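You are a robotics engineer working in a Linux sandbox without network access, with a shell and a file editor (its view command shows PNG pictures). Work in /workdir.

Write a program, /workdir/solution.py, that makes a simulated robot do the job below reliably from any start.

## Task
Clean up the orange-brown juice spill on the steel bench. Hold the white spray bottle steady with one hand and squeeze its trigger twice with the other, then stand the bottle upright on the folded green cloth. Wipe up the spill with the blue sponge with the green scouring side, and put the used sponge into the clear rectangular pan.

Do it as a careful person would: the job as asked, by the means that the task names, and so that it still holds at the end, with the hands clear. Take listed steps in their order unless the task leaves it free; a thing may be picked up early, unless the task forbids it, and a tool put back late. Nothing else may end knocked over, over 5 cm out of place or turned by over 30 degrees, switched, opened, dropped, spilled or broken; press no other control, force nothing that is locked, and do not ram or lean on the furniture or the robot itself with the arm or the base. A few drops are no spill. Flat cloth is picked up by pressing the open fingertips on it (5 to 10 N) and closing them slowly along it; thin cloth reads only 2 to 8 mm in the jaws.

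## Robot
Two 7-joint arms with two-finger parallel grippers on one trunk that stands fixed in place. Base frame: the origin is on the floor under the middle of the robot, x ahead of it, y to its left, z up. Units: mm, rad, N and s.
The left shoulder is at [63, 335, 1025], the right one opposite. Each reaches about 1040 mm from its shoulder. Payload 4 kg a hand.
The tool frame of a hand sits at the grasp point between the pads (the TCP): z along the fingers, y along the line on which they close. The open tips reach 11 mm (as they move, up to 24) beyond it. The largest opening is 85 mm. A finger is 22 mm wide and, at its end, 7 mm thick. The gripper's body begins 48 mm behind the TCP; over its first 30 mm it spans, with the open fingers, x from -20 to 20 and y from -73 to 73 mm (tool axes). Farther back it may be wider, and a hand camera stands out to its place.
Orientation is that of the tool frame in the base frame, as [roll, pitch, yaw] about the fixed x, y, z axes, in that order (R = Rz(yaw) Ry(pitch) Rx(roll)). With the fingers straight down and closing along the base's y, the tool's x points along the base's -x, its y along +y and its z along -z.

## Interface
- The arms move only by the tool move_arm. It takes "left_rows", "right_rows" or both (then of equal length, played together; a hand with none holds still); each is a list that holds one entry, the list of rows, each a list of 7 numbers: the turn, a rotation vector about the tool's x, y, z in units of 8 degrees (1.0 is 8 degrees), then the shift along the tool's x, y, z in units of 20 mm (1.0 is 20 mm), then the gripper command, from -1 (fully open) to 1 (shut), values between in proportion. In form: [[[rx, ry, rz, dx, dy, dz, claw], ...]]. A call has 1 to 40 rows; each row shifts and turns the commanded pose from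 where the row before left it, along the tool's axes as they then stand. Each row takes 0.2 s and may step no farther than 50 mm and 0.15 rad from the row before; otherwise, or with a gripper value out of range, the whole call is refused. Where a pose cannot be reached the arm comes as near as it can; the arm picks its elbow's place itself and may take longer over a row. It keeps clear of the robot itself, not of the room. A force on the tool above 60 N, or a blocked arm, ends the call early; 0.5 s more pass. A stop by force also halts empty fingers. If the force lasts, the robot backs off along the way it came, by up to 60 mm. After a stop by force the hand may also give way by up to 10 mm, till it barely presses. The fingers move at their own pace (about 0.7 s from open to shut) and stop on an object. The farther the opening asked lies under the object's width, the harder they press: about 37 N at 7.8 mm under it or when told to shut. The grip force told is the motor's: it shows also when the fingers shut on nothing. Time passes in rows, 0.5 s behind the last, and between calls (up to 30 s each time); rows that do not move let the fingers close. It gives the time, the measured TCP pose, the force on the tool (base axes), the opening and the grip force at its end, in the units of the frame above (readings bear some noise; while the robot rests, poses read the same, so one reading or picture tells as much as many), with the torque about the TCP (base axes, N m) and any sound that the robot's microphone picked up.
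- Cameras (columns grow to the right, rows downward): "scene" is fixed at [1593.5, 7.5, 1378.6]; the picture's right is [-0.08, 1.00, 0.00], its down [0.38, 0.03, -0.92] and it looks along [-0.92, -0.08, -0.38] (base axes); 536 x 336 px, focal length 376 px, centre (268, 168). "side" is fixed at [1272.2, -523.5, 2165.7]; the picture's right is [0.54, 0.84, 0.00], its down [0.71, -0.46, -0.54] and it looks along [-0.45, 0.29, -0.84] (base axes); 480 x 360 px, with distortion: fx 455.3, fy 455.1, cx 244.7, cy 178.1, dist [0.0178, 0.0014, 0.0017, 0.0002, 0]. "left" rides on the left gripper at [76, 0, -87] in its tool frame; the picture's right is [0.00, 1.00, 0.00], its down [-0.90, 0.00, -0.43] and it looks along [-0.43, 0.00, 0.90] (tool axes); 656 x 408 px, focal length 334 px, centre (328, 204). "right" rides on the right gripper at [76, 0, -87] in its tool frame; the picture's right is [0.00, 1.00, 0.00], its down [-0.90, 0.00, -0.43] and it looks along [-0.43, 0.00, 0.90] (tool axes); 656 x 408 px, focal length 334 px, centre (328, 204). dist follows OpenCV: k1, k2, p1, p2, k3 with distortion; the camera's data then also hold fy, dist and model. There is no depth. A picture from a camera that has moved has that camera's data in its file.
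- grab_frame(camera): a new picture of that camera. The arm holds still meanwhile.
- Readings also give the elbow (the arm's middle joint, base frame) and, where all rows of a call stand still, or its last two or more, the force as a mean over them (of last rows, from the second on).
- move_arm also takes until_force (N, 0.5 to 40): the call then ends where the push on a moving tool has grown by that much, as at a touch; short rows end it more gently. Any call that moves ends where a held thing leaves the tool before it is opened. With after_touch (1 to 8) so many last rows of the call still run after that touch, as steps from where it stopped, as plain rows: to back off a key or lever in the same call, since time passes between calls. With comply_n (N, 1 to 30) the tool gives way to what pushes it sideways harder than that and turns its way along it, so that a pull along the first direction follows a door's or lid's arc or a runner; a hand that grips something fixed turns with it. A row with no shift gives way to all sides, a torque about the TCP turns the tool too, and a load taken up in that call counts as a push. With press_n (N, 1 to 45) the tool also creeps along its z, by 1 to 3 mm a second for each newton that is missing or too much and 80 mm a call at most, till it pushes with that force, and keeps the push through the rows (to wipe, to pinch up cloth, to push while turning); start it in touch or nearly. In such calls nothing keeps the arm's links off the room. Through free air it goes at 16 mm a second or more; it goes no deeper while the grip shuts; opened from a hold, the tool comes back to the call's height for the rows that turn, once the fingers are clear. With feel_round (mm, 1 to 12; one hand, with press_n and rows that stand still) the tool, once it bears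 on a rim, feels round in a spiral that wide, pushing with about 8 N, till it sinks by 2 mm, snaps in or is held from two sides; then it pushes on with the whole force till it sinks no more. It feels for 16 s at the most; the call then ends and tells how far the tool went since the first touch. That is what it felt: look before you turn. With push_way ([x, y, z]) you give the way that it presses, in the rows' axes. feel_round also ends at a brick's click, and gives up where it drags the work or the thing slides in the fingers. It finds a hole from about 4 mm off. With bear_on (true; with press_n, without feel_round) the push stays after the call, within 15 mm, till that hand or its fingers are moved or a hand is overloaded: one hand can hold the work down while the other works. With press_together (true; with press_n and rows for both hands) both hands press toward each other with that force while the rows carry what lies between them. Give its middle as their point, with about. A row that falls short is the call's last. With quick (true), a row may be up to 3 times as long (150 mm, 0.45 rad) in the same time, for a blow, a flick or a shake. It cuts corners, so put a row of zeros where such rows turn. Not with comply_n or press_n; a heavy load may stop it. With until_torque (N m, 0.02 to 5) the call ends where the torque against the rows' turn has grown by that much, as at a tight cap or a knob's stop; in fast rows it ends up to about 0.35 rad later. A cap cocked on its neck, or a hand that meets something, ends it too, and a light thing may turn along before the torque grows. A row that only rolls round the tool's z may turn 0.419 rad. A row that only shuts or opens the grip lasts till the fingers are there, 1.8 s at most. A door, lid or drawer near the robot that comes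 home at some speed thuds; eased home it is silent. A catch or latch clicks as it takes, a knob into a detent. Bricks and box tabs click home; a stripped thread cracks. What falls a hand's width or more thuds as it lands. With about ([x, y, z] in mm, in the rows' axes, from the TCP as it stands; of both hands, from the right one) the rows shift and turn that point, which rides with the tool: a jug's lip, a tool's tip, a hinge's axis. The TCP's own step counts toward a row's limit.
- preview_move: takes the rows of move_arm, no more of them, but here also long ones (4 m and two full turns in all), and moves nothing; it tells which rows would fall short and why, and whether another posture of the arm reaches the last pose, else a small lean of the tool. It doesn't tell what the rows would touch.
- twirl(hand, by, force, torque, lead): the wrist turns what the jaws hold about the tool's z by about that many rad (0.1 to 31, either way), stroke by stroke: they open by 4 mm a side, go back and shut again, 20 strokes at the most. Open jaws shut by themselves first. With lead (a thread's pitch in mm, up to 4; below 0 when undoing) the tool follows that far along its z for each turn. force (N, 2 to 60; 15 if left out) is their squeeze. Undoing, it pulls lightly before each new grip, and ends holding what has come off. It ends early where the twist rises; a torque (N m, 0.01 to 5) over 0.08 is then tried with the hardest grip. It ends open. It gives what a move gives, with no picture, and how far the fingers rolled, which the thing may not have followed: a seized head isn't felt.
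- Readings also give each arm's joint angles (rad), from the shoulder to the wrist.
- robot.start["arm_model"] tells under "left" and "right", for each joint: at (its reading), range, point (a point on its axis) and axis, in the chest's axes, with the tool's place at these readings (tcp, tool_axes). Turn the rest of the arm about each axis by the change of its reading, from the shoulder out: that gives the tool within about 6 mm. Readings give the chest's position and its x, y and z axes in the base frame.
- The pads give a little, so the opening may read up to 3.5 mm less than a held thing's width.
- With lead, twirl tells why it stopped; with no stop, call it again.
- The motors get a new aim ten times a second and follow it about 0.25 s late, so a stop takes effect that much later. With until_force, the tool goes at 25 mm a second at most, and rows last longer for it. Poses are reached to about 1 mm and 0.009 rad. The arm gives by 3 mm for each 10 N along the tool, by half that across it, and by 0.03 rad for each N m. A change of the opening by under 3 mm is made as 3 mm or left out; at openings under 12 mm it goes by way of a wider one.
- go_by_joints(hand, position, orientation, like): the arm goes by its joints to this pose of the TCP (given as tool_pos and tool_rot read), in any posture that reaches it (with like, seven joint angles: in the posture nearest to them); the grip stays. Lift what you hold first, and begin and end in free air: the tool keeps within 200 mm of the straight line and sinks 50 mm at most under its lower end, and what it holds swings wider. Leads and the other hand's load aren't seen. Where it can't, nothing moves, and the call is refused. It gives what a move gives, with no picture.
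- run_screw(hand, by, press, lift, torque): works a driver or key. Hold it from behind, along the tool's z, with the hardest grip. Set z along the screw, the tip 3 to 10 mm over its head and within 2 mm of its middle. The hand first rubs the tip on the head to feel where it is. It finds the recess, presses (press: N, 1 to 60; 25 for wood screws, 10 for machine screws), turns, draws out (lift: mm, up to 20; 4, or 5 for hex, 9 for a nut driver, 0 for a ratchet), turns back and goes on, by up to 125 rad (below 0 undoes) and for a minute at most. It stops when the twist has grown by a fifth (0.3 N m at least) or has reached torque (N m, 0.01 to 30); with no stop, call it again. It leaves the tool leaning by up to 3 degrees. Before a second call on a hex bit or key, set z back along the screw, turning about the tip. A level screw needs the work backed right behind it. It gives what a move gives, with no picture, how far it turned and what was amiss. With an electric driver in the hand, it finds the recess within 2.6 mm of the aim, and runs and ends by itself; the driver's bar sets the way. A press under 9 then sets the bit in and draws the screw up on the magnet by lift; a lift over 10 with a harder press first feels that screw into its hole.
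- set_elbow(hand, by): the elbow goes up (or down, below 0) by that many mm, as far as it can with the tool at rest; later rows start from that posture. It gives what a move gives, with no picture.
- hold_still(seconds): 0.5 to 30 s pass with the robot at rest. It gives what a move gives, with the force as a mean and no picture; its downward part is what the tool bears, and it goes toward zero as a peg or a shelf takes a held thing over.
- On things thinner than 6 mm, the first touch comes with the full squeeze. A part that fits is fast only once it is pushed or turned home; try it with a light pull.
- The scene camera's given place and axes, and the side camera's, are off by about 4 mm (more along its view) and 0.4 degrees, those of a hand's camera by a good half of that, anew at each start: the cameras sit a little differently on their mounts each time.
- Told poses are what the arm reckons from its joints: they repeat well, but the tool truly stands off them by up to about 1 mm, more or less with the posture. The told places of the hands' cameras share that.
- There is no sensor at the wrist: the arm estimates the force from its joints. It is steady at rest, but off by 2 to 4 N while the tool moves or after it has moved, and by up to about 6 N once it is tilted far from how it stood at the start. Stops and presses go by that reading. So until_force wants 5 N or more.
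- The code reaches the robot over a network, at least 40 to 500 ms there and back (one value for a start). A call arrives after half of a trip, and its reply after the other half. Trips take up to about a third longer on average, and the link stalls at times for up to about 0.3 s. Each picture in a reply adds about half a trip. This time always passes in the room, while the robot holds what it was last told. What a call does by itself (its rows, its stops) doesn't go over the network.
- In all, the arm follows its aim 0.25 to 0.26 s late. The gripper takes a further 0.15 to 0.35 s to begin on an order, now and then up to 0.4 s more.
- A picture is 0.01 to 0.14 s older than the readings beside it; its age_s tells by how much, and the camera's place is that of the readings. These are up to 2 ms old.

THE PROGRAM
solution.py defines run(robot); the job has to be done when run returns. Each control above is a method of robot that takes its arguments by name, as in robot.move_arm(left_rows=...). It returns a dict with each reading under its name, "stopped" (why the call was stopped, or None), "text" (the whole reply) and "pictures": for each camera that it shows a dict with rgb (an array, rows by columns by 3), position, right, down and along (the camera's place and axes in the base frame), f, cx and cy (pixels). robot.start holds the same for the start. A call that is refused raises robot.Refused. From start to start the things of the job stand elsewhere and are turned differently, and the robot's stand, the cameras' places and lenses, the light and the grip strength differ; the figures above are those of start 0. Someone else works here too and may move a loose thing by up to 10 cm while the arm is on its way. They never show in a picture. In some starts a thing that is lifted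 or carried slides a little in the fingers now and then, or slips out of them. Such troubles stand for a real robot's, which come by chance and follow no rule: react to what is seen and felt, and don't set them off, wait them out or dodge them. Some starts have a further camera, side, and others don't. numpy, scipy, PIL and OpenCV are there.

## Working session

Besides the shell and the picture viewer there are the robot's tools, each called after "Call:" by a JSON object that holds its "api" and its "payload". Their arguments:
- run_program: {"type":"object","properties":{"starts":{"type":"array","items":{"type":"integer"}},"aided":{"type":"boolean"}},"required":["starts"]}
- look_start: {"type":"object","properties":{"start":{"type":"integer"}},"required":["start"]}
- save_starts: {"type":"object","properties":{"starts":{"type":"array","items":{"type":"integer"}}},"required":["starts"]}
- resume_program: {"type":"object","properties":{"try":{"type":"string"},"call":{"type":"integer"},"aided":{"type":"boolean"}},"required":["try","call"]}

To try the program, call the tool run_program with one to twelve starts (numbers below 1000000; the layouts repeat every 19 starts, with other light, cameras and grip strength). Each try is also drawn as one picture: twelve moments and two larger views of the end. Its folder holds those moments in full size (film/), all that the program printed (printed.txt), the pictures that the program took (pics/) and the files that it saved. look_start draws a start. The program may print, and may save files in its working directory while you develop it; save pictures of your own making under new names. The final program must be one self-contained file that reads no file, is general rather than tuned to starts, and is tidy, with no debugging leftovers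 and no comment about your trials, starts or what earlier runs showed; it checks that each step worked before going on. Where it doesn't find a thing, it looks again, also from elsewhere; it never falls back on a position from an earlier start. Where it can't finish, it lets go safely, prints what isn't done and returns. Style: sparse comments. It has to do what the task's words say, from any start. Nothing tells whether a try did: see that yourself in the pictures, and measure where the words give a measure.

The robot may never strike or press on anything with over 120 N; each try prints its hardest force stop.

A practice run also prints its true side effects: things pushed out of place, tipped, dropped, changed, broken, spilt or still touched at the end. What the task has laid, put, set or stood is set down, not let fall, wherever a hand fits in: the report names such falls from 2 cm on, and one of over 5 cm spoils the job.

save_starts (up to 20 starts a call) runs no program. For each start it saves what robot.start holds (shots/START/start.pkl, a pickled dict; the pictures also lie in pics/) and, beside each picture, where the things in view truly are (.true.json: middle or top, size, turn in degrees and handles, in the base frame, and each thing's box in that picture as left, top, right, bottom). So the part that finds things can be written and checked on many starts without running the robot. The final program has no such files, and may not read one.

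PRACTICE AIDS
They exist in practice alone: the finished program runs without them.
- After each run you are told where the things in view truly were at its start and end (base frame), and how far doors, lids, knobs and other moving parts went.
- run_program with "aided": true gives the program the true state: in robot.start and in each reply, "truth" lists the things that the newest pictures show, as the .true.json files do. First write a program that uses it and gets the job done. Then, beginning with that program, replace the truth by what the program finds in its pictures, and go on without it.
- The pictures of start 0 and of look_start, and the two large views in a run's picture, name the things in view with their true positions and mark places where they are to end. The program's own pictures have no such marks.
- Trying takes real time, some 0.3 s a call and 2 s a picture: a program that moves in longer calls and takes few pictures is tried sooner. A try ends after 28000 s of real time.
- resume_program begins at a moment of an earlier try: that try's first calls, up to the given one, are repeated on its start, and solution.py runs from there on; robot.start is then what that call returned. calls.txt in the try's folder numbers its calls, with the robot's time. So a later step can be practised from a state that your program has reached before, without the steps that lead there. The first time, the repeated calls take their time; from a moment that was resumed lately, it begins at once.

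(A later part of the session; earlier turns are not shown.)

Call:
{"api": "run_program", "payload": {"starts": [53,57,65], "aided": true}}

```text
start 53: the program ran to its end; ended at 528 s after 204 calls; force stops 0; side effects: none; picture: runs/023_start53/film.png
truly, at the start (base frame, mm): spray bottle middle [698.0, -25.0, 935.0], turned -148.0 degrees; spray bottle trigger middle [729.0, -5.0, 1025.0], turned to -0.0 degrees (shut 0.0, open 20.0); folded cleaning cloth middle [662.0, 345.0, 810.0], turned 107.0 degrees; sponge middle [629.0, -174.0, 816.0]; returns pan middle [759.0, -346.0, 850.0], turned -9.0 degrees
truly, at the end (base frame, mm): spray bottle middle [660.0, 343.0, 955.0], turned 136.0 degrees; spray bottle trigger middle [687.0, 317.0, 1045.0], turned to -0.0 degrees (shut 0.0, open 20.0); folded cleaning cloth middle [662.0, 345.0, 810.0], turned 107.0 degrees; sponge middle [760.0, -348.0, 820.0]; returns pan middle [759.0, -347.0, 850.0], turned -9.0 degrees; thermometer button middle [935.0, -7.0, 819.0], slid to -0.0 (shut 0.0, open 3.0); probe thermometer middle [935.0, -86.0, 809.0], turned -90.0 degrees; fresh cut alpine reserve wedge middle [932.0, 169.0, 816.0], turned 100.0 degrees
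truly, parts that move: spray bottle trigger turns from 0 (shut) to 20 (open) degrees: -0 at the start, -0 to 20 on the way, -0 at the end; printer switch turns from -22 (shut) to 22 (open) degrees: -22 at the start, -22 to -22 on the way, -22 at the end; thermometer button slides from 0 (shut) to 3 (open) mm: -0 at the start, -0 to -0 on the way, -0 at the end; sealer switch turns from -22 (shut) to 22 (open) degrees: -22 at the start, -22 to -22 on the way, -22 at the end; print button slides from 0 (shut) to 3 (open) mm: -0 at the start, -0 to -0 on the way, -0 at the end; deli scale tare button slides from 0 (shut) to 2 (open) mm: -0 at the start, -0 to -0 on the way, -0 at the end
Trouble: the bottle is not in the hand.
Trouble: the bottle is not in the hand.
Taking it again: the bottle has slid in the hand.
The job is done.

start 57: the program ran to its end; ended at 539 s after 210 calls; force stops 0; side effects: none; picture: runs/023_start57/film.png
truly, at the start (base frame, mm): spray bottle middle [619.0, 18.0, 935.0], turned 74.0 degrees; spray bottle trigger middle [609.0, -18.0, 1025.0], turned to -0.0 degrees (shut 0.0, open 20.0); folded cleaning cloth middle [713.0, 416.0, 810.0], turned -141.0 degrees; sponge middle [662.0, 171.0, 816.0]; returns pan middle [672.0, -497.0, 850.0], turned -33.0 degrees
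truly, at the end (base frame, mm): spray bottle middle [716.0, 412.0, 955.0], turned 134.0 degrees; spray bottle trigger middle [741.0, 385.0, 1045.0], turned to -0.0 degrees (shut 0.0, open 20.0); folded cleaning cloth middle [713.0, 416.0, 810.0], turned -141.0 degrees; sponge middle [673.0, -494.0, 820.0]; returns pan middle [672.0, -497.0, 850.0], turned -33.0 degrees
truly, parts that move: spray bottle trigger turns from 0 (shut) to 20 (open) degrees: -0 at the start, -0 to 20 on the way, -0 at the end; thermometer button slides from 0 (shut) to 3 (open) mm: -0 at the start, -0 to -0 on the way, -0 at the end; sealer switch turns from -22 (shut) to 22 (open) degrees: -22 at the start, -22 to -22 on the way, -22 at the end; printer switch turns from -22 (shut) to 22 (open) degrees: -22 at the start, -22 to -22 on the way, -22 at the end; print button slides from 0 (shut) to 3 (open) mm: -0 at the start, -0 to -0 on the way, -0 at the end; deli scale tare button slides from 0 (shut) to 2 (open) mm: -0 at the start, -0 to -0 on the way, -0 at the end
Trouble: the bottle is not in the hand.
Trouble: the bottle is not in the hand.
Taking it again: the bottle has slid in the hand.
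The job is done.

start 65: the program ran to its end; ended at 538 s after 178 calls; force stops 0; side effects: spray cleaner tipped; spray cleaner was dropped, not set down; sponge was laid on the spill, not wiped over it; spray bottle was let fall 13 cm into its place; picture: runs/023_start65/film.png
truly, at the start (base frame, mm): spray bottle middle [585.0, 164.0, 935.0], turned 175.0 degrees; spray bottle trigger middle [622.0, 160.0, 1025.0], turned to -0.0 degrees (shut 0.0, open 20.0); folded cleaning cloth middle [684.0, 352.0, 810.0], turned 89.0 degrees; sponge middle [757.0, -74.0, 816.0]; returns pan middle [643.0, -420.0, 850.0], turned -72.0 degrees
truly, at the end (base frame, mm): spray bottle middle [679.0, 62.0, 853.0], turned 21.0 degrees; spray bottle trigger middle [689.0, -28.0, 819.0], turned to -0.0 degrees (shut 0.0, open 20.0); folded cleaning cloth middle [684.0, 352.0, 810.0], turned 89.0 degrees; sponge middle [757.0, -74.0, 816.0]; returns pan middle [643.0, -420.0, 850.0], turned -72.0 degrees
truly, parts that move: spray bottle trigger turns from 0 (shut) to 20 (open) degrees: -0 at the start, -0 to -0 on the way, -0 at the end; thermometer button slides from 0 (shut) to 3 (open) mm: -0 at the start, -0 to -0 on the way, -0 at the end; sealer switch turns from -22 (shut) to 22 (open) degrees: -22 at the start, -22 to -22 on the way, -22 at the end; deli scale tare button slides from 0 (shut) to 2 (open) mm: -0 at the start, -0 to -0 on the way, -0 at the end
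Trouble: the bottle is not in the hand.
Trouble: the bottle is not where it was.
Trouble: the fallen bottle is out of reach.
Trouble: the bottle is not where it was.
Trouble: the bottle is not where it was.
Trouble: the bottle is not where it was.
Trouble: the fallen bottle is out of reach.
Not done: squeezing the trigger twice; standing the bottle on the cloth; wiping up the spill; putting the sponge into the pan.
```

```bash
cd /workdir; sed -n '/DROP/,$p' runs/023_start65/log.txt | grep "DROP\|lying\|PRINT\|bottle bottle.* q0.[3-9]\|refind\|plan cost" | sed 's/  */ /g' | cut -c1-170 | head -24; echo; grep -h "left the tool\|DROP" runs/023_start5[37]/log.txt | sed 's/  */ /g' | cut -c1-150
```

```text
DROP at 32 False
 lying {'name': 'spray bottle', 'centre': [679.0, 62.0, 853.0], 'size': [111.0, 58.0, 270.0], 'yaw': 21.0, 'tilt': 89, 'foot_top_z': [792.0, 915.0]}
PRINT Trouble: the bottle is not in the hand.
 SEE find_bottle bottle v[14, 15, 16, 17] q0.47 LYING centre [ 898.2 -701.1 929.6] true [679.0, 62.0, 853.0] axis -67 up [0.74, 0.66] (3.2s)
 SEE find_bottle bottle v[14, 15, 16, 17] q0.45 LYING centre [678.3 62.2 857.9] true [679.0, 62.0, 853.0] axis -82 up [-0.12, 0.02] (3.4s)
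 plan cost 3.1
 SEE refind_bottle bottle v[18, 19] q0.40 LYING centre [ 820.3 -581.9 914.4] true [679.0, 62.0, 853.0] axis -77 up [0.26, 0.0] (5.4s)
PRINT Trouble: the bottle is not where it was.
 SEE find_bottle bottle v[20, 21, 22, 23] q0.50 LYING centre [ 883. -716.1 921.2] true [679.0, 62.0, 853.0] axis -82 up [0.76, 0.64] (3.3s)
 SEE find_bottle bottle v[20, 21, 22, 23] q0.45 LYING centre [678.4 61.8 858. ] true [679.0, 62.0, 853.0] axis -81 up [-0.13, 0.02] (3.3s)
 plan cost 2.5
 SEE refind_bottle bottle v[24, 25] q0.53 LYING centre [ 926.1 -617.6 940.7] true [679.0, 62.0, 853.0] axis 39 up [0.88, 0.38] (5.2s)
 plan cost None
PRINT Trouble: the fallen bottle is out of reach.
 SEE find_bottle bottle v[26, 27, 28, 29] q0.52 LYING centre [ 893.9 -717.3 911.4] true [679.0, 62.0, 853.0] axis -73 up [0.8, 0.6] (3.1s)
 SEE find_bottle bottle v[26, 27, 28, 29] q0.46 LYING centre [678.5 61.5 857.9] true [679.0, 62.0, 853.0] axis -81 up [-0.12, 0.02] (3.6s)
 plan cost 3.3
 SEE refind_bottle bottle v[30, 31] q0.29 LYING centre [ 839.1 -573.1 844.5] true [679.0, 62.0, 853.0] axis -37 up [-0.81, 0.07] (5.1s)
PRINT Trouble: the bottle is not where it was.
 SEE find_bottle bottle v[32, 33, 34, 35] q0.51 LYING centre [ 879.8 -715.6 922.6] true [679.0, 62.0, 853.0] axis -86 up [0.72, 0.65] (3.3s)
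 SEE find_bottle bottle v[32, 33, 34, 35] q0.47 LYING centre [678.5 61.5 857.9] true [679.0, 62.0, 853.0] axis -81 up [-0.12, 0.02] (3.5s)
 plan cost 2.3
 SEE refind_bottle bottle v[36, 37] q0.75 LYING centre [ 925.6 -625.3 968.9] true [679.0, 62.0, 853.0] axis 33 up [0.77, 0.52] (5.5s)
 plan cost 5.9

DROP at 32 False
 52 t156.6 mo27 l [785 64 896] F[-1 2 -1] w0.0 g34.7 | bottle [787 96 827] y18 t91 lev1649 row 6 (left hand): the held thing left the tool
 95 t274.0 mo4 r [745 173 940] F[ 4 -5 -9] w49.2 g41.4 lev1717 row 4 (right hand): the held thing left the tool
DROP at 40 False
 47 t137.5 mo27 l [796 107 976] F[ 0 2 -1] w0.0 g25.8 | bottle [779 55 828] y-5 t91 lev1602 row 16 (left hand): the held thing left the tool
```

```bash
cd /workdir && ls && wc -l src/*.py && cat src/a_geom.py src/b_vision.py
```

```text
build.sh
dev
pics
runs
shots
solution.py
src
src_v1
start0
  119 src/a_geom.py
  498 src/b_vision.py
  339 src/c_arm.py
  727 src/d_job.py
 1683 total
"""Spray the spill, stand the bottle on the cloth, wipe up, and put the sponge into the pan.

Lengths are in mm and angles in degrees (joint angles in rad); poses are 4 x 4 matrices in the base frame.
"""
import contextlib
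import itertools
import math
from collections import namedtuple

import cv2
import numpy as np
from scipy import ndimage
from scipy.spatial.transform import Rotation

BENCH = 800.0
UP = np.array([0.0, 0.0, 1.0])


# ---------------------------------------------------------------- geometry

def unit(v):
    return np.asarray(v, float) / np.linalg.norm(v)


def wrap(angle):
    return (angle + 180) % 360 - 180


def shift(x, y, z):
    T = np.eye(4)
    T[:3, 3] = x, y, z
    return T


def turn(axis, angle):
    T = np.eye(4)
    i, j = (axis + 1) % 3, (axis + 2) % 3
    T[i, i] = T[j, j] = math.cos(math.radians(angle))
    T[j, i] = math.sin(math.radians(angle))
    T[i, j] = -T[j, i]
    return T


def roll(angle):
    return turn(0, angle)


def pitch(angle):
    return turn(1, angle)


def yaw(angle):
    return turn(2, angle)


def tool(x, y, z, heading, dip):
    """The tool pointing along a heading, dipped below the level, with its camera on top."""
    return shift(x, y, z) @ yaw(heading) @ pitch(dip + 90) @ yaw(180)


def raised(T, by):
    return shift(0, 0, by) @ T


def backed(T, by):
    return T @ shift(0, 0, -by)


def apply(T, points):
    return np.asarray(points, float) @ T[:3, :3].T + T[:3, 3]


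def bearing(v):
    return math.degrees(math.atan2(v[1], v[0]))


def turn_between(A, B):
    return Rotation.from_matrix(A[:3, :3].T @ B[:3, :3]).as_rotvec()


def gap(A, B):
    """Distance and angle between two poses."""
    return np.linalg.norm(A[:3, 3] - B[:3, 3]), math.degrees(np.linalg.norm(turn_between(A, B)))


def turned_about(T, point, rotvec):
    R = np.eye(4)
    R[:3, :3] = cv2.Rodrigues(np.asarray(rotvec, float))[0]
    return shift(*point) @ R @ shift(*-point) @ T


def in_steps(way, step, angle):
    """The poses after way[0] along straight lines through the way."""
    poses = []
    for A, B in zip(way, way[1:]):
        distance, turned = gap(A, B)
        n = max(1, math.ceil(max(distance / step, turned / angle)))
        rotvec = turn_between(A, B)
        for t in np.arange(1, n + 1) / n:
            T = shift(*(A[:3, 3] + t * (B[:3, 3] - A[:3, 3])))
            T[:3, :3] = A[:3, :3] @ cv2.Rodrigues(t * rotvec)[0]
            poses.append(T)
    return poses


def rounded_distance(x, y, half_x, half_y, radius):
    """Signed distance to a rectangle with round corners."""
    a, b = np.abs(x) - half_x + radius, np.abs(y) - half_y + radius
    return np.hypot(np.maximum(a, 0), np.maximum(b, 0)) + np.minimum(np.maximum(a, b), 0) - radius


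def best_of(found):
    """The pair (score, result) with the highest score."""
    return max(found, key=lambda f: f[0])


def ramp(value, low, high):
    return np.clip((value - low) / (high - low), 0, 1)


# ---------------------------------------------------------------- the things

# Each thing's frame lies in the middle of its underside; the bottle's x points along its nozzle.
SPONGE = (48, 33, 32)           # half length, half width, height
CLOTH = (82, 82, 20)
PAN = (88, 81, 100)
PAN_MOUTH, PAN_FLOOR = (74, 67), (61, 54)
PAN_BANDS = [(100, (79.5, 73, 30), 10, 0.65), (1, (62.5, 55.5, 20), 8, 0.35)]      # level, outline, half width, share
NOZZLE = np.array([58, 0, 261])
COLLAR = np.array([0, 0, 217])
WHITE, GREEN, LABEL, PRINT = 1, 2, 3, 4


def bottle_mesh():
    """The bottle as quadrangles, wound counter-clockwise from outside, and their colours."""
    faces, colours = [], []

    def loft(rings, colour, n=20):
        angles = np.linspace(0, 2 * math.pi, n + 1)
        rows = [np.column_stack([a * np.cos(angles), b * np.sin(angles), np.full(n + 1, z)]) for z, a, b in rings]
        for low, high in zip(rows, rows[1:]):
            for i in range(n):
                faces.append([low[i], low[i + 1], high[i + 1], high[i]])
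                colours.append(colour(np.mean(faces[-1], 0)) if callable(colour) else colour)

    def block(outline, half, colour):
        near, far = ([(x, y, z) for x, z in outline] for y in (-half, half))
        faces.extend([near, far[::-1]] + [[near[i], near[i - 1], far[i - 1], far[i]] for i in range(4)])
        colours.extend([colour] * 6)

    def label(p):
        if abs(p[0]) > 50 or not 12 < p[2] < 88:
            return WHITE
        return LABEL if p[1] > 0 or p[2] > 80 else PRINT

    loft([(z, 54, 29) for z in (0, 12, 80, 88, 106)], label, 16)
    loft([(106, 54, 29), (180, 14, 14), (208, 14, 14)], WHITE, 12)
    loft([(208, 14, 14), (208, 16.3, 16.3), (226, 16.3, 16.3), (226, 10.5, 10.5), (240, 10.5, 10.5)], GREEN, 10)
    block([(11, 240), (45, 250), (44, 270), (11, 269)], 12.5, WHITE)
    block([(-18, 239), (11, 240), (11, 269), (-18, 268)], 12.5, WHITE)
    block([(-39, 228), (-18, 239), (-18, 268), (-33, 262)], 12.5, WHITE)
    block([(45, 253), (58, 253), (58, 269), (45, 269)], 8, GREEN)
    block([(39, 220), (46, 220), (40, 247), (32, 245)], 7, GREEN)
    block([(39, 201), (44, 201), (46, 220), (39, 220)], 7, GREEN)
    return np.array(faces, float), np.array(colours)


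BOTTLE_FACES, BOTTLE_COLOURS = bottle_mesh()
BOTTLE_MIDDLES = BOTTLE_FACES.mean(1)
BOTTLE_NORMALS = np.cross(BOTTLE_FACES[:, 2] - BOTTLE_FACES[:, 0], BOTTLE_FACES[:, 3] - BOTTLE_FACES[:, 1])


def hand_balls(opening):
    """Balls (x, y, z, radius) in the tool frame that cover the hand, its camera and the wrist."""
    finger = [(0, opening / 2 + 4, 8, 10), (0, opening / 2 + 7, -12, 13), (0, opening / 2 + 15, -34, 18),
              (0, opening / 5 + 36, -58, 19), (0, 49, -80, 20), (58, 25, -170, 24)]
    middle = [(0, 0, -75, 30), (76, 0, -87, 24), (48, 0, -100, 16), (0, 0, -105, 42), (0, 0, -135, 42)]
    wrist = [(0, 0, z, 47) for z in (-170, -215, -260, -310)]
    return np.array(finger + [(x, -y, z, r) for x, y, z, r in finger] + middle + wrist, float)


# Edges of an open finger's pad in the tool frame, with y counted from the pad's face.
PAD_EDGES = [((11, 1.3, -24), (11, 1.3, 6)), ((11, 6.5, -24), (11, 6.5, 6)), ((11, 2, -26.5), (11, 6, -26.5)),
             ((11, 2, 7.3), (11, 6, 7.3)), ((-11, 0, -22), (-11, 0, 5)), ((-6, 0, 10.8), (6, 0, 10.8))]


def hand_outline(opening):
    """Points on the outer edges of the fingers and the palm, in the tool frame."""
    half = opening / 2
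    edges = [[(11, half + 7, 21), (11, half + 9, -14), (10, half + 32, -28), (10, 68, -78)],
             [(20, half + 8, -24), (20, 38, -75), (28, 28, -92), (38, 0, -92), (38, 0, -140)]]
    points = np.vstack([np.linspace(a, b, 5) for edge in edges for a, b in zip(edge, edge[1:])])
    return np.vstack([points * (x, y, 1) for x in (1, -1) for y in (1, -1)])


def room_in_pan(points):
    """The least gap between the pan's wall or rim and points in its frame."""
    x, y, z = points.T
    t = np.clip(z / PAN[2], 0, 1)
    half_x, half_y = (low + t * (high - low) for low, high in zip(PAN_FLOOR, PAN_MOUTH))
    inside = -rounded_distance(x, y, half_x, half_y, 24)
    return np.where(z > PAN[2], np.hypot(np.maximum(inside, 0), z - PAN[2]), inside).min()


def placed(T, balls):
    return np.column_stack([apply(T, balls[:, :3]), balls[:, 3]])


BOTTLE_BALLS = np.array([(x, 0, z, 33) for x in (-26, 0, 26) for z in (24, 60, 96)]
                        + [(0, 0, 140, 38), (0, 0, 190, 24), (-15, 0, 245, 28), (32, 0, 238, 36)], float)
SPONGE_BALLS = np.array([(x, y, 16, 22) for x in (-33, 0, 33) for y in (-18, 18)], float)


# ---------------------------------------------------------------- seeing

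class View:
    """A hand camera's picture, with maps of how much each pixel looks like a colour.

    The map clear leaves out the black fingers; bench also leaves out what the balls in blinds hide.
    """

    def __init__(self, picture, hands=(), blinds=(), offset=(0, 0, 0)):
        self.axes = np.array([picture["right"], picture["down"], picture["along"]], float)
        self.origin = picture["position"] + offset @ self.axes
        self.f = picture["f"]
        self.centre = np.array([picture["cx"], picture["cy"]]) - 0.5
        rgb = cv2.GaussianBlur(np.asarray(picture["rgb"], np.float32), (0, 0), 0.7)
        top, low = rgb.max(2), rgb.min(2)
        grey = (top - low < 0.25 * top) & (top > 70) & (top < 248)
        if grey.any():
            cast = np.median(rgb[grey] / rgb[grey].mean(1, keepdims=True), 0)
            rgb = rgb / (1 + (cast - 1) * (1 - ramp(low, 235, 252))[..., None])
        self.rgb = rgb
        r, g, b = rgb.transpose(2, 0, 1)
        top, low = rgb.max(2), rgb.min(2)
        self.green = ramp((g - np.maximum(r, b)) / (g + 15), 0.07, 0.22)
        self.blue = ramp((b - r) / (b + 15), 0.25, 0.42) * (g > r + 0.15 * (b - r))
        self.plain = ramp((top - low) / (top + 15), 0.3, 0.16) * ramp(top, 45, 75)
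        self.warmth = (r - b) / (r + 15)
        self.pale = ramp(self.warmth, -0.03, -0.06) * ramp(self.warmth, -0.2, -0.15) * ramp(g, 70, 100) * (g > r)
        hue = (g - b) / np.maximum(r - b, 1)
        self.amber = ramp(hue, 0.22, 0.32) * ramp(hue, 0.8, 0.68) * ramp(r, 50, 70)
        self.juice = self.amber * ramp(self.warmth, 0.13, 0.24) * ramp(self.warmth, 0.62, 0.52)
        self.log_grey = np.log(rgb.mean(2) + 20)
        fingers = self.cover(hands) & (top < 110) & (self.green + self.blue < 0.3)
        self.clear = np.float32(~ndimage.binary_dilation(fingers, iterations=2))
        self.bench = self.clear * ~self.cover(blinds)

    def project(self, points):
        local = (np.asarray(points, float) - self.origin) @ self.axes.T
        return self.f * local[..., :2] / np.maximum(local[..., 2:], 1) + self.centre

    def cover(self, balls):
        """The mask of pixels that the balls cover."""
        mask = np.zeros(self.green.shape, np.uint8)
        directions = np.array([unit(d) for d in itertools.product((-1, 0, 1), repeat=3) if any(d)])
        for ball in balls:
            points = ball[:3] + 1.1 * ball[3] * directions
            if ((points - self.origin) @ self.axes[2]).min() > 5:
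                cv2.fillConvexPoly(mask, cv2.convexHull(self.project(points).astype(np.int32)), 1)
        return mask > 0

    def sample(self, image, points):
        uv = self.project(points).astype(np.float32)
        return cv2.remap(image, uv[..., 0], uv[..., 1], cv2.INTER_LINEAR)


def camera_offset(view, hand, opening):
    """How far a camera sits off its told place, along its own axes, judged by the edges of the open hand's pads."""
    def sharpness(offsets):
        total = 0
        for (a, b), side in itertools.product(PAD_EDGES, (1, -1)):
            edge = apply(hand, (np.linspace(a, b, 10) + (0, opening / 2, 0)) * (1, side, 1))
            uv = view.project(edge - (offsets @ view.axes)[:, None])
            across = unit(uv[0, -1] - uv[0, 0])[::-1] * (1, -1)
            sides = [cv2.remap(view.log_grey, np.float32(uv + k * across), None, cv2.INTER_LINEAR) for k in (1, -1)]
            total = total + np.sqrt(np.abs(sides[0] - sides[1])).mean(1)
        return total / (2 * len(PAD_EDGES))

    best = np.zeros(3)
    for step, counts in ((0.7, (8, 8, 15)), (0.25, (3, 3, 6))):
        offsets = best + step * np.array(list(itertools.product(*(range(-n, n + 1) for n in counts))))
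        best = offsets[sharpness(offsets).argmax()]
    return best if sharpness(best[None]) > 0.45 else np.zeros(3)


class Grid:
    """A level patch of points for drawing pictures to scale."""

    def __init__(self, x_range, y_range, z, step):
        self.step = step
        x, y = np.meshgrid(np.arange(*x_range, step), np.arange(*y_range, step), indexing="ij")
        self.points = np.stack([x, y, np.full(x.shape, z)], -1)

    @classmethod
    def over(cls, near, z, step, reach=200):
        """The grid around a pose, or over the whole bench."""
        if near is None:
            return cls((400, 1200), (-950, 950), z, step)
        return cls(*((middle - reach, middle + reach) for middle in near[:2, 3]), z, step)

    def covered(self, pose, shape):
        x, y, _ = np.moveaxis(apply(np.linalg.inv(pose), self.points), -1, 0)
        return rounded_distance(x, y, *shape[:2], 6) < 5

    def worth(self, view):
        """How exactly a view places each point: near and steep views do it best."""
        rays = view.origin - self.points
        return 1e6 * (rays[..., 2] / (rays ** 2).sum(-1)) ** 2

    def fuse(self, views, colour, depth=0):
        """The mean of a colour map over the views that show each point, by their worth, and their number.

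        With a depth, the colour has to show that far below the point as well.
        """
        seen = np.array([v.sample(v.bench, self.points) for v in views])
        weights = seen * [self.worth(v) for v in views]
        values = [np.min([v.sample(np.float32(getattr(v, colour)), self.points - d * UP) for d in {0, depth}], 0)
                  for v in views]
        return (weights * values).sum(0) / (weights.sum(0) + 1e-6), seen.sum(0)

    def match(self, maps, kernels, size, angles):
        """The score and pose where the kernels (a function of x and y) fit the maps best."""
        n = size // self.step
        x, y = np.mgrid[-n:n + 1, -n:n + 1] * self.step
        best = (-np.inf, None)
        for angle in angles:
            c, s = math.cos(math.radians(angle)), math.sin(math.radians(angle))
            score = sum(cv2.matchTemplate(np.float32(m), np.float32(k), cv2.TM_CCORR)
                        for m, k in zip(maps, kernels(c * x + s * y, c * y - s * x)))
            i, j = np.unravel_index(score.argmax(), score.shape)
            if score[i, j] > best[0]:
                best = (float(score[i, j]), shift(*self.points[i + n, j + n, :2], BENCH) @ yaw(angle))
        return best


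def share_seen(views, pose, shape):
    """How much of the upper edge of a thing some view shows."""
    edge = [(shape[0] * x, shape[1] * y, shape[2]) for x, y in itertools.product(np.linspace(-1, 1, 9), repeat=2)
            if 1 in (abs(x), abs(y))]
    return np.max([v.sample(v.bench, apply(pose, edge)[None]) for v in views], 0).mean()


def coarse_to_fine(match, near, height, size):
    """Runs match(grid, angles) over the bench or around an earlier pose, then finely; a close call keeps that pose."""
    def fine(pose):
        return match(Grid.over(pose, BENCH + height, 1, size + 12), bearing(pose[:3, 0]) + np.arange(-6, 6.1, 1.5))

    found = fine(match(Grid.over(near, BENCH + height, 3, size + 130), np.arange(0, 180, 6))[1])
    kept = found if near is None else fine(near)
    return kept if kept[0] > 0.85 * found[0] else found


def find_slab(views, shape, level, paint, near):
    """An oblong that paint(grid) fills at a level over the bench: the score (1 at best) and the pose."""
    size = int(math.hypot(*shape[:2])) + 12

    def kernels(x, y):
        d = rounded_distance(x, y, *shape[:2], 6)
        inside = ramp(d, 1, -1) * (1 + 2 * (d > -10))
        around = ramp(d, -1, 1) * (d < 10)
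        return [inside / inside.sum() - around / around.sum()]

    def match(grid, angles):
        mean, seen = paint(grid)
        return grid.match([(mean - 0.4) * np.minimum(seen, 1)], kernels, size, angles)

    score, pose = coarse_to_fine(match, near, level, size)
    grid = Grid.over(pose, BENCH + level, 3)
    mean, seen = paint(grid)
    inside = grid.covered(pose, shape) * np.minimum(seen, 1)
    filled = (mean * inside).sum() / max(inside.sum(), 50)
    return min(score / max(share_seen(views, pose, shape), 0.5), 1.2 * filled), pose


def find_cloth(views, near=None):
    return find_slab(views, CLOTH, CLOTH[2] / 2, lambda grid: grid.fuse(views, "green"), near)


def find_sponge(views, cloth, pan, near=None):
    """The sponge, off the cloth: green on blue, blue on green, or pale all over once the spray has wetted it."""
    def painter(top, flank):
        def paint(grid):
            mean, seen = grid.fuse(views, top, 22 * (top == flank))
            other = np.max([v.sample(np.float32(getattr(v, flank) * v.bench), grid.points) for v in views], 0)
            close = cv2.dilate(cv2.blur(other, (2, 2)), np.ones((200 // grid.step, 200 // grid.step))) > 0.5
            close |= near is not None and top == "green"
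            return mean * (close | grid.covered(pan, PAN)) * ~grid.covered(cloth, CLOTH), seen
        return paint

    found = []
    for top, flank, level in [("green", "blue", 29), ("blue", "green", 20)] + [("pale", "pale", 29)] * (near is not None):
        found.append(find_slab(views, SPONGE, level, painter(top, flank), near))
        if found[-1][0] > 0.6:
            break
    return best_of(found)


def find_pan(views, near=None):
    """The clear pan by the bands of faint edges along its rim and round its floor: the score and the pose."""
    def edge_field(image, soft):
        a, b = np.gradient(image)
        return np.array([a * a - b * b, 2 * a * b]) / (a * a + b * b + soft * soft)

    def kernels(x, y):
        for _, outline, half_width, share in PAN_BANDS:
            d = rounded_distance(x, y, *outline)
            band = ramp(np.abs(d), half_width + 1, half_width - 1)
            flanks = (1 - band) * (np.abs(d) < half_width + 7)
            yield from share * edge_field(d, 1e-3) * (band / band.sum() - 0.7 * flanks / flanks.sum())

    def maps(grid):
        n, (rows, columns) = grid.step, grid.points.shape[:2]
        for level, *_ in PAN_BANDS:
            fine = Grid(*((low, low + n * count) for low, count in zip(grid.points[0, 0], (rows, columns))),
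                        BENCH + level, 1)
            field, seen = 0, 0
            worths = np.sqrt([fine.worth(v) for v in views])
            for v, worth in zip(views, worths / worths.max(0)):
                clear, plain = (cv2.erode(v.sample(m, fine.points), np.ones((5, 5))) for m in (v.bench, v.plain))
                grey = cv2.GaussianBlur(v.sample(v.log_grey, fine.points), (0, 0), 0.8)
                field, seen = field + edge_field(grey, 0.006) * worth * clear * plain, seen + worth * clear
            yield from (cv2.blur(f / np.maximum(seen, 0.5), (n, n))[::n, ::n] for f in field)

    score, pose = coarse_to_fine(lambda grid, angles: grid.match(list(maps(grid)), kernels, 112, angles), near, 0, 112)
    return score * (share_seen(views, pose, PAN) > 0.6), pose


def find_spill(views):
    """The points (x, y) of the orange-brown patch that lies flat and by itself on the bare bench, or None."""
    grid = Grid((520, 960), (-700, 700), BENCH + 1, 2)
    juice, seen = grid.fuse(views, "juice")
    plain, _ = grid.fuse(views, "plain")
    votes = sum(v.sample(np.float32(v.juice) * v.bench, grid.points) > 0.2 for v in views)
    mask = ndimage.binary_fill_holes(ndimage.binary_closing((juice > 0.4) & (seen > 0.9), iterations=2))
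    labels, count = ndimage.label(ndimage.binary_opening(mask, iterations=2))
    best = (0.55, None)
    for k in range(1, count + 1):
        patch = labels == k
        area = patch.sum() * grid.step ** 2
        if 1000 < area < 25000 and (votes[patch] > 1).mean() > 0.5:
            away = ndimage.distance_transform_edt(~patch) * grid.step
            around = (away > 8) & (away < 24)
            alone = plain[around].mean() * (votes[around] == 0).mean()
            score = alone ** 2 * juice[patch].mean() ** 0.5 * min(1, area / 2500)
            if score > best[0]:
                best = (score, grid.points[patch][:, :2])
    return best[1]


def find_traces(views, spill):
    """The points (x, y) on and near the spill that are warmer in colour than the steel around them."""
    grid = Grid.over(shift(*spill.mean(0), 0), BENCH + 1, 1, int(np.ptp(spill, axis=0).max() / 2) + 55)
    wet = np.zeros(grid.points.shape[:2], bool)
    wet[tuple(np.round(spill - grid.points[0, 0, :2]).astype(int).T)] = True
    region = ndimage.distance_transform_edt(~wet) < 45
    votes, seen = 0, 0
    for v in views:
        clear = v.sample(v.bench, grid.points) > 0.99
        warmth = cv2.GaussianBlur(v.sample(v.warmth, grid.points), (0, 0), 1)
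        steel = np.median(warmth[clear]) if clear.any() else 0
        votes = votes + clear * (warmth > steel + 0.075) * (warmth < 0.6) * (v.sample(v.amber, grid.points) > 0.3)
        seen = seen + clear
    traces = ndimage.binary_opening(region & (votes > 0) & (2 * votes >= seen), np.ones((2, 2)))
    return grid.points[traces][:, :2], (seen[wet] > 0).mean()


Crop = namedtuple("Crop", "view low zoom shape gain most")


class BottleFit:
    """Compares drawings of the bottle near a pose with the pictures.

    A crop's gain tells what each pixel earns for each colour, and for an edge below it or beside it.
    """

    def __init__(self, views, near, scale=1.0, reach=40):
        self.crops, self.scale = [], scale
        for v in views:
            depth = (apply(near, [0, 0, 170]) - v.origin) @ v.axes[2]
            if depth < 40:
                continue
            zoom, margin = scale * depth / v.f, reach * v.f / depth
            uv = v.project(apply(near, BOTTLE_MIDDLES))
            low = np.maximum(uv.min(0) - margin, 0)
            high = np.minimum(uv.max(0) + margin, v.clear.shape[::-1])
            if (high - low).min() * zoom < 8:
                continue
            to_crop = np.array([[zoom, 0, -zoom * low[0]], [0, zoom, -zoom * low[1]]])
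            size = tuple(int(n) for n in (high - low) * zoom)
            green, plain, grey, clear = (cv2.warpAffine(m, to_crop, size)
                                         for m in (v.green, v.plain, v.log_grey, v.clear))
            grey = cv2.GaussianBlur(grey, (0, 0), 1)
            slopes = np.abs([np.diff(grey, axis=axis, append=0) for axis in (0, 1)])
            edges = 3.5 * scale * (slopes / (np.hypot(*slopes) + 0.03) - 0.2)
            colours = [0 * green, 0.25 * plain - 0.23 - 0.6 * green, 2 * green - 1, 0.5 * green - 0.1, 0.02 * plain]
            weight = cv2.erode(clear, np.ones((3, 3))).ravel() * min(1, 400 / depth)
            gain = np.reshape([*colours, *edges], (7, -1)) * weight
            most = np.outer([0, 0.02, 1, 0.22, 0.02, 1.5 * scale, 1.5 * scale], weight)
            self.crops.append(Crop(v, low, zoom, green.shape, gain, most))

    def drawings(self, pose):
        """Each crop with the places in its tables that the bottle's drawing picks."""
        for crop in self.crops:
            rays = BOTTLE_MIDDLES - apply(np.linalg.inv(pose), crop.view.origin)
            facing = np.flatnonzero((rays * BOTTLE_NORMALS).sum(1) < 0)
            order = facing[np.argsort(-(rays[facing] ** 2).sum(1))]
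            corners = (crop.view.project(apply(pose, BOTTLE_FACES[order])) - crop.low) * crop.zoom
            canvas = np.zeros(crop.shape, np.uint8)
            for quad, colour in zip((np.clip(corners, -2000, 2000) * 16).astype(np.int32), BOTTLE_COLOURS[order]):
                cv2.fillConvexPoly(canvas, quad, int(colour), cv2.LINE_8, 4)
            flat, width = canvas.ravel(), crop.shape[1]
            inside = np.flatnonzero(flat)
            yield crop, (flat[inside], inside)
            yield crop, (5, np.flatnonzero(flat[width:] != flat[:-width]))
            yield crop, (6, np.flatnonzero(flat[1:] != flat[:-1]))

    def score(self, pose):
        return sum(crop.gain[drawn].sum() for crop, drawn in self.drawings(pose))

    def quality(self, pose):
        """The score as a share of the most that the views could give."""
        return self.score(pose) / max(sum(crop.most[drawn].sum() for crop, drawn in self.drawings(pose)),
                                      1200 * self.scale ** 2)

    def refine(self, pose, moves, steps):
        best = self.score(pose)
        for step in steps:
            for _ in range(8):
                before = best
                for move, sign in itertools.product(moves or resting_moves(pose), (1, -1)):
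                    trial = move(pose, sign * step)
                    score = self.score(trial)
                    if score > best:
                        best, pose = score, trial
                if best == before:
                    break
        return pose


def lies(bottle):
    return bottle[2, 2] < 0.95


def spun(bottle, angle, axis=UP):
    """The bottle turned about a line through its collar."""
    return turned_about(bottle, apply(bottle, COLLAR), axis * math.radians(angle))


def resting_moves(bottle):
    """The ways in which a fit may move the bottle, as functions of a pose and a step."""
    slides = [lambda T, d: shift(d, 0, 0) @ T, lambda T, d: shift(0, d, 0) @ T]
    if not lies(bottle):
        return slides + [spun]
    return slides + [lambda T, d: spun(T, d / 3), raised, lambda T, d: T @ roll(d / 3), lambda T, d: T @ yaw(d)]


def held_moves(hand):
    x, y, z = hand[:3, :3].T
    return [lambda T, d: shift(*d * x) @ T, lambda T, d: shift(*d * z) @ T, lambda T, d: spun(T, d / 2, y)]


def refit_bottle(views, pose, moves=None):
    """The quality and pose of the fit that the moves lead to; without any, the bottle keeps its way of resting."""
    fit = BottleFit(views, pose)
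    pose = fit.refine(pose, moves, (4, 2, 1, 0.5))
    return fit.quality(pose), pose


def refit_best(views, guesses, moves=None):
    """The quality and pose of the best fit that one of the guesses (score, pose) leads to."""
    found = []
    for _, pose in sorted(guesses, key=lambda g: -g[0])[:10]:
        fit = BottleFit(views, pose, 0.4)
        pose = fit.refine(pose, moves, (12, 6, 3))
        found.append((fit.score(pose), pose))
    return refit_bottle(views, best_of(found)[1], moves) if found else (0, None)


def find_bottle(views, rest, near=None):
    """Tries a way of resting at the places where the views agree on something green at the collar's height."""
    collar, guesses = apply(rest, COLLAR), []
    grid = Grid.over(near, collar[2], 4, 360)
    seen = sum(v.sample(v.clear, grid.points) for v in views)
    hint = sum(v.sample(cv2.dilate(v.green, np.ones((5, 5))), grid.points) for v in views) / np.sqrt(seen + 0.5)
    hint = ndimage.gaussian_filter(hint, 1.5) - ndimage.gaussian_filter(hint, 9)
    peaks = np.argwhere((hint == ndimage.maximum_filter(hint, 7)) & (hint > 0.05))
    for i, j in sorted(peaks, key=lambda p: -hint[tuple(p)])[:40 if lies(rest) else 16]:
        pose = shift(*(grid.points[i, j] - collar)) @ rest
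        fit = BottleFit(views, pose, 0.4, 260 if lies(rest) else 40)
        poses = [spun(pose, angle) for angle in range(0, 360, 10 if lies(rest) else 20)]
        guesses += [(fit.score(p), p) for p in poses]
    return refit_best(views, guesses)


def refind_bottle(views, rests, near):
    """Tries an earlier pose, then all places and headings around it, as its collar may be hidden."""
    kept = refit_bottle(views, near)
    if kept[0] > 0.45 and gap(kept[1], near)[0] < 10:
        return kept
    fit = BottleFit(views, near, 0.3, 150)
    poses = [shift(x, y, 0) @ spun(near, angle) for x, y in itertools.product(range(-112, 113, 14), repeat=2)
             for angle in range(-60, 61, 30) if math.hypot(x, y) < 115]
    shifted = refit_best(views, [(fit.score(p), p) for p in poses])
    return best_of([kept, shifted] + [find_bottle(views, rest, near) for rest in rests])


def find_held_bottle(views, hand, pose):
    """Tries the ways in which the bottle may have slid and pivoted between the fingers."""
    def pivot(T, about):
        return hand @ about @ np.linalg.inv(hand) @ T

    moves = held_moves(hand) + [lambda T, d: pivot(T, roll(d / 2)), lambda T, d: pivot(T, yaw(d / 2))]
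    fit = BottleFit(views, pose, 0.3, 150)
    poses = [pivot(pose @ shift(0, 0, -slid), roll(a) @ pitch(b) @ yaw(c)) for slid, a, b, c
             in itertools.product(range(-45, 46, 15), (-12, 0, 12), range(-50, 51, 10), range(-16, 17, 8))]
    return refit_best(views, [(fit.score(p), p) for p in poses], moves)
```

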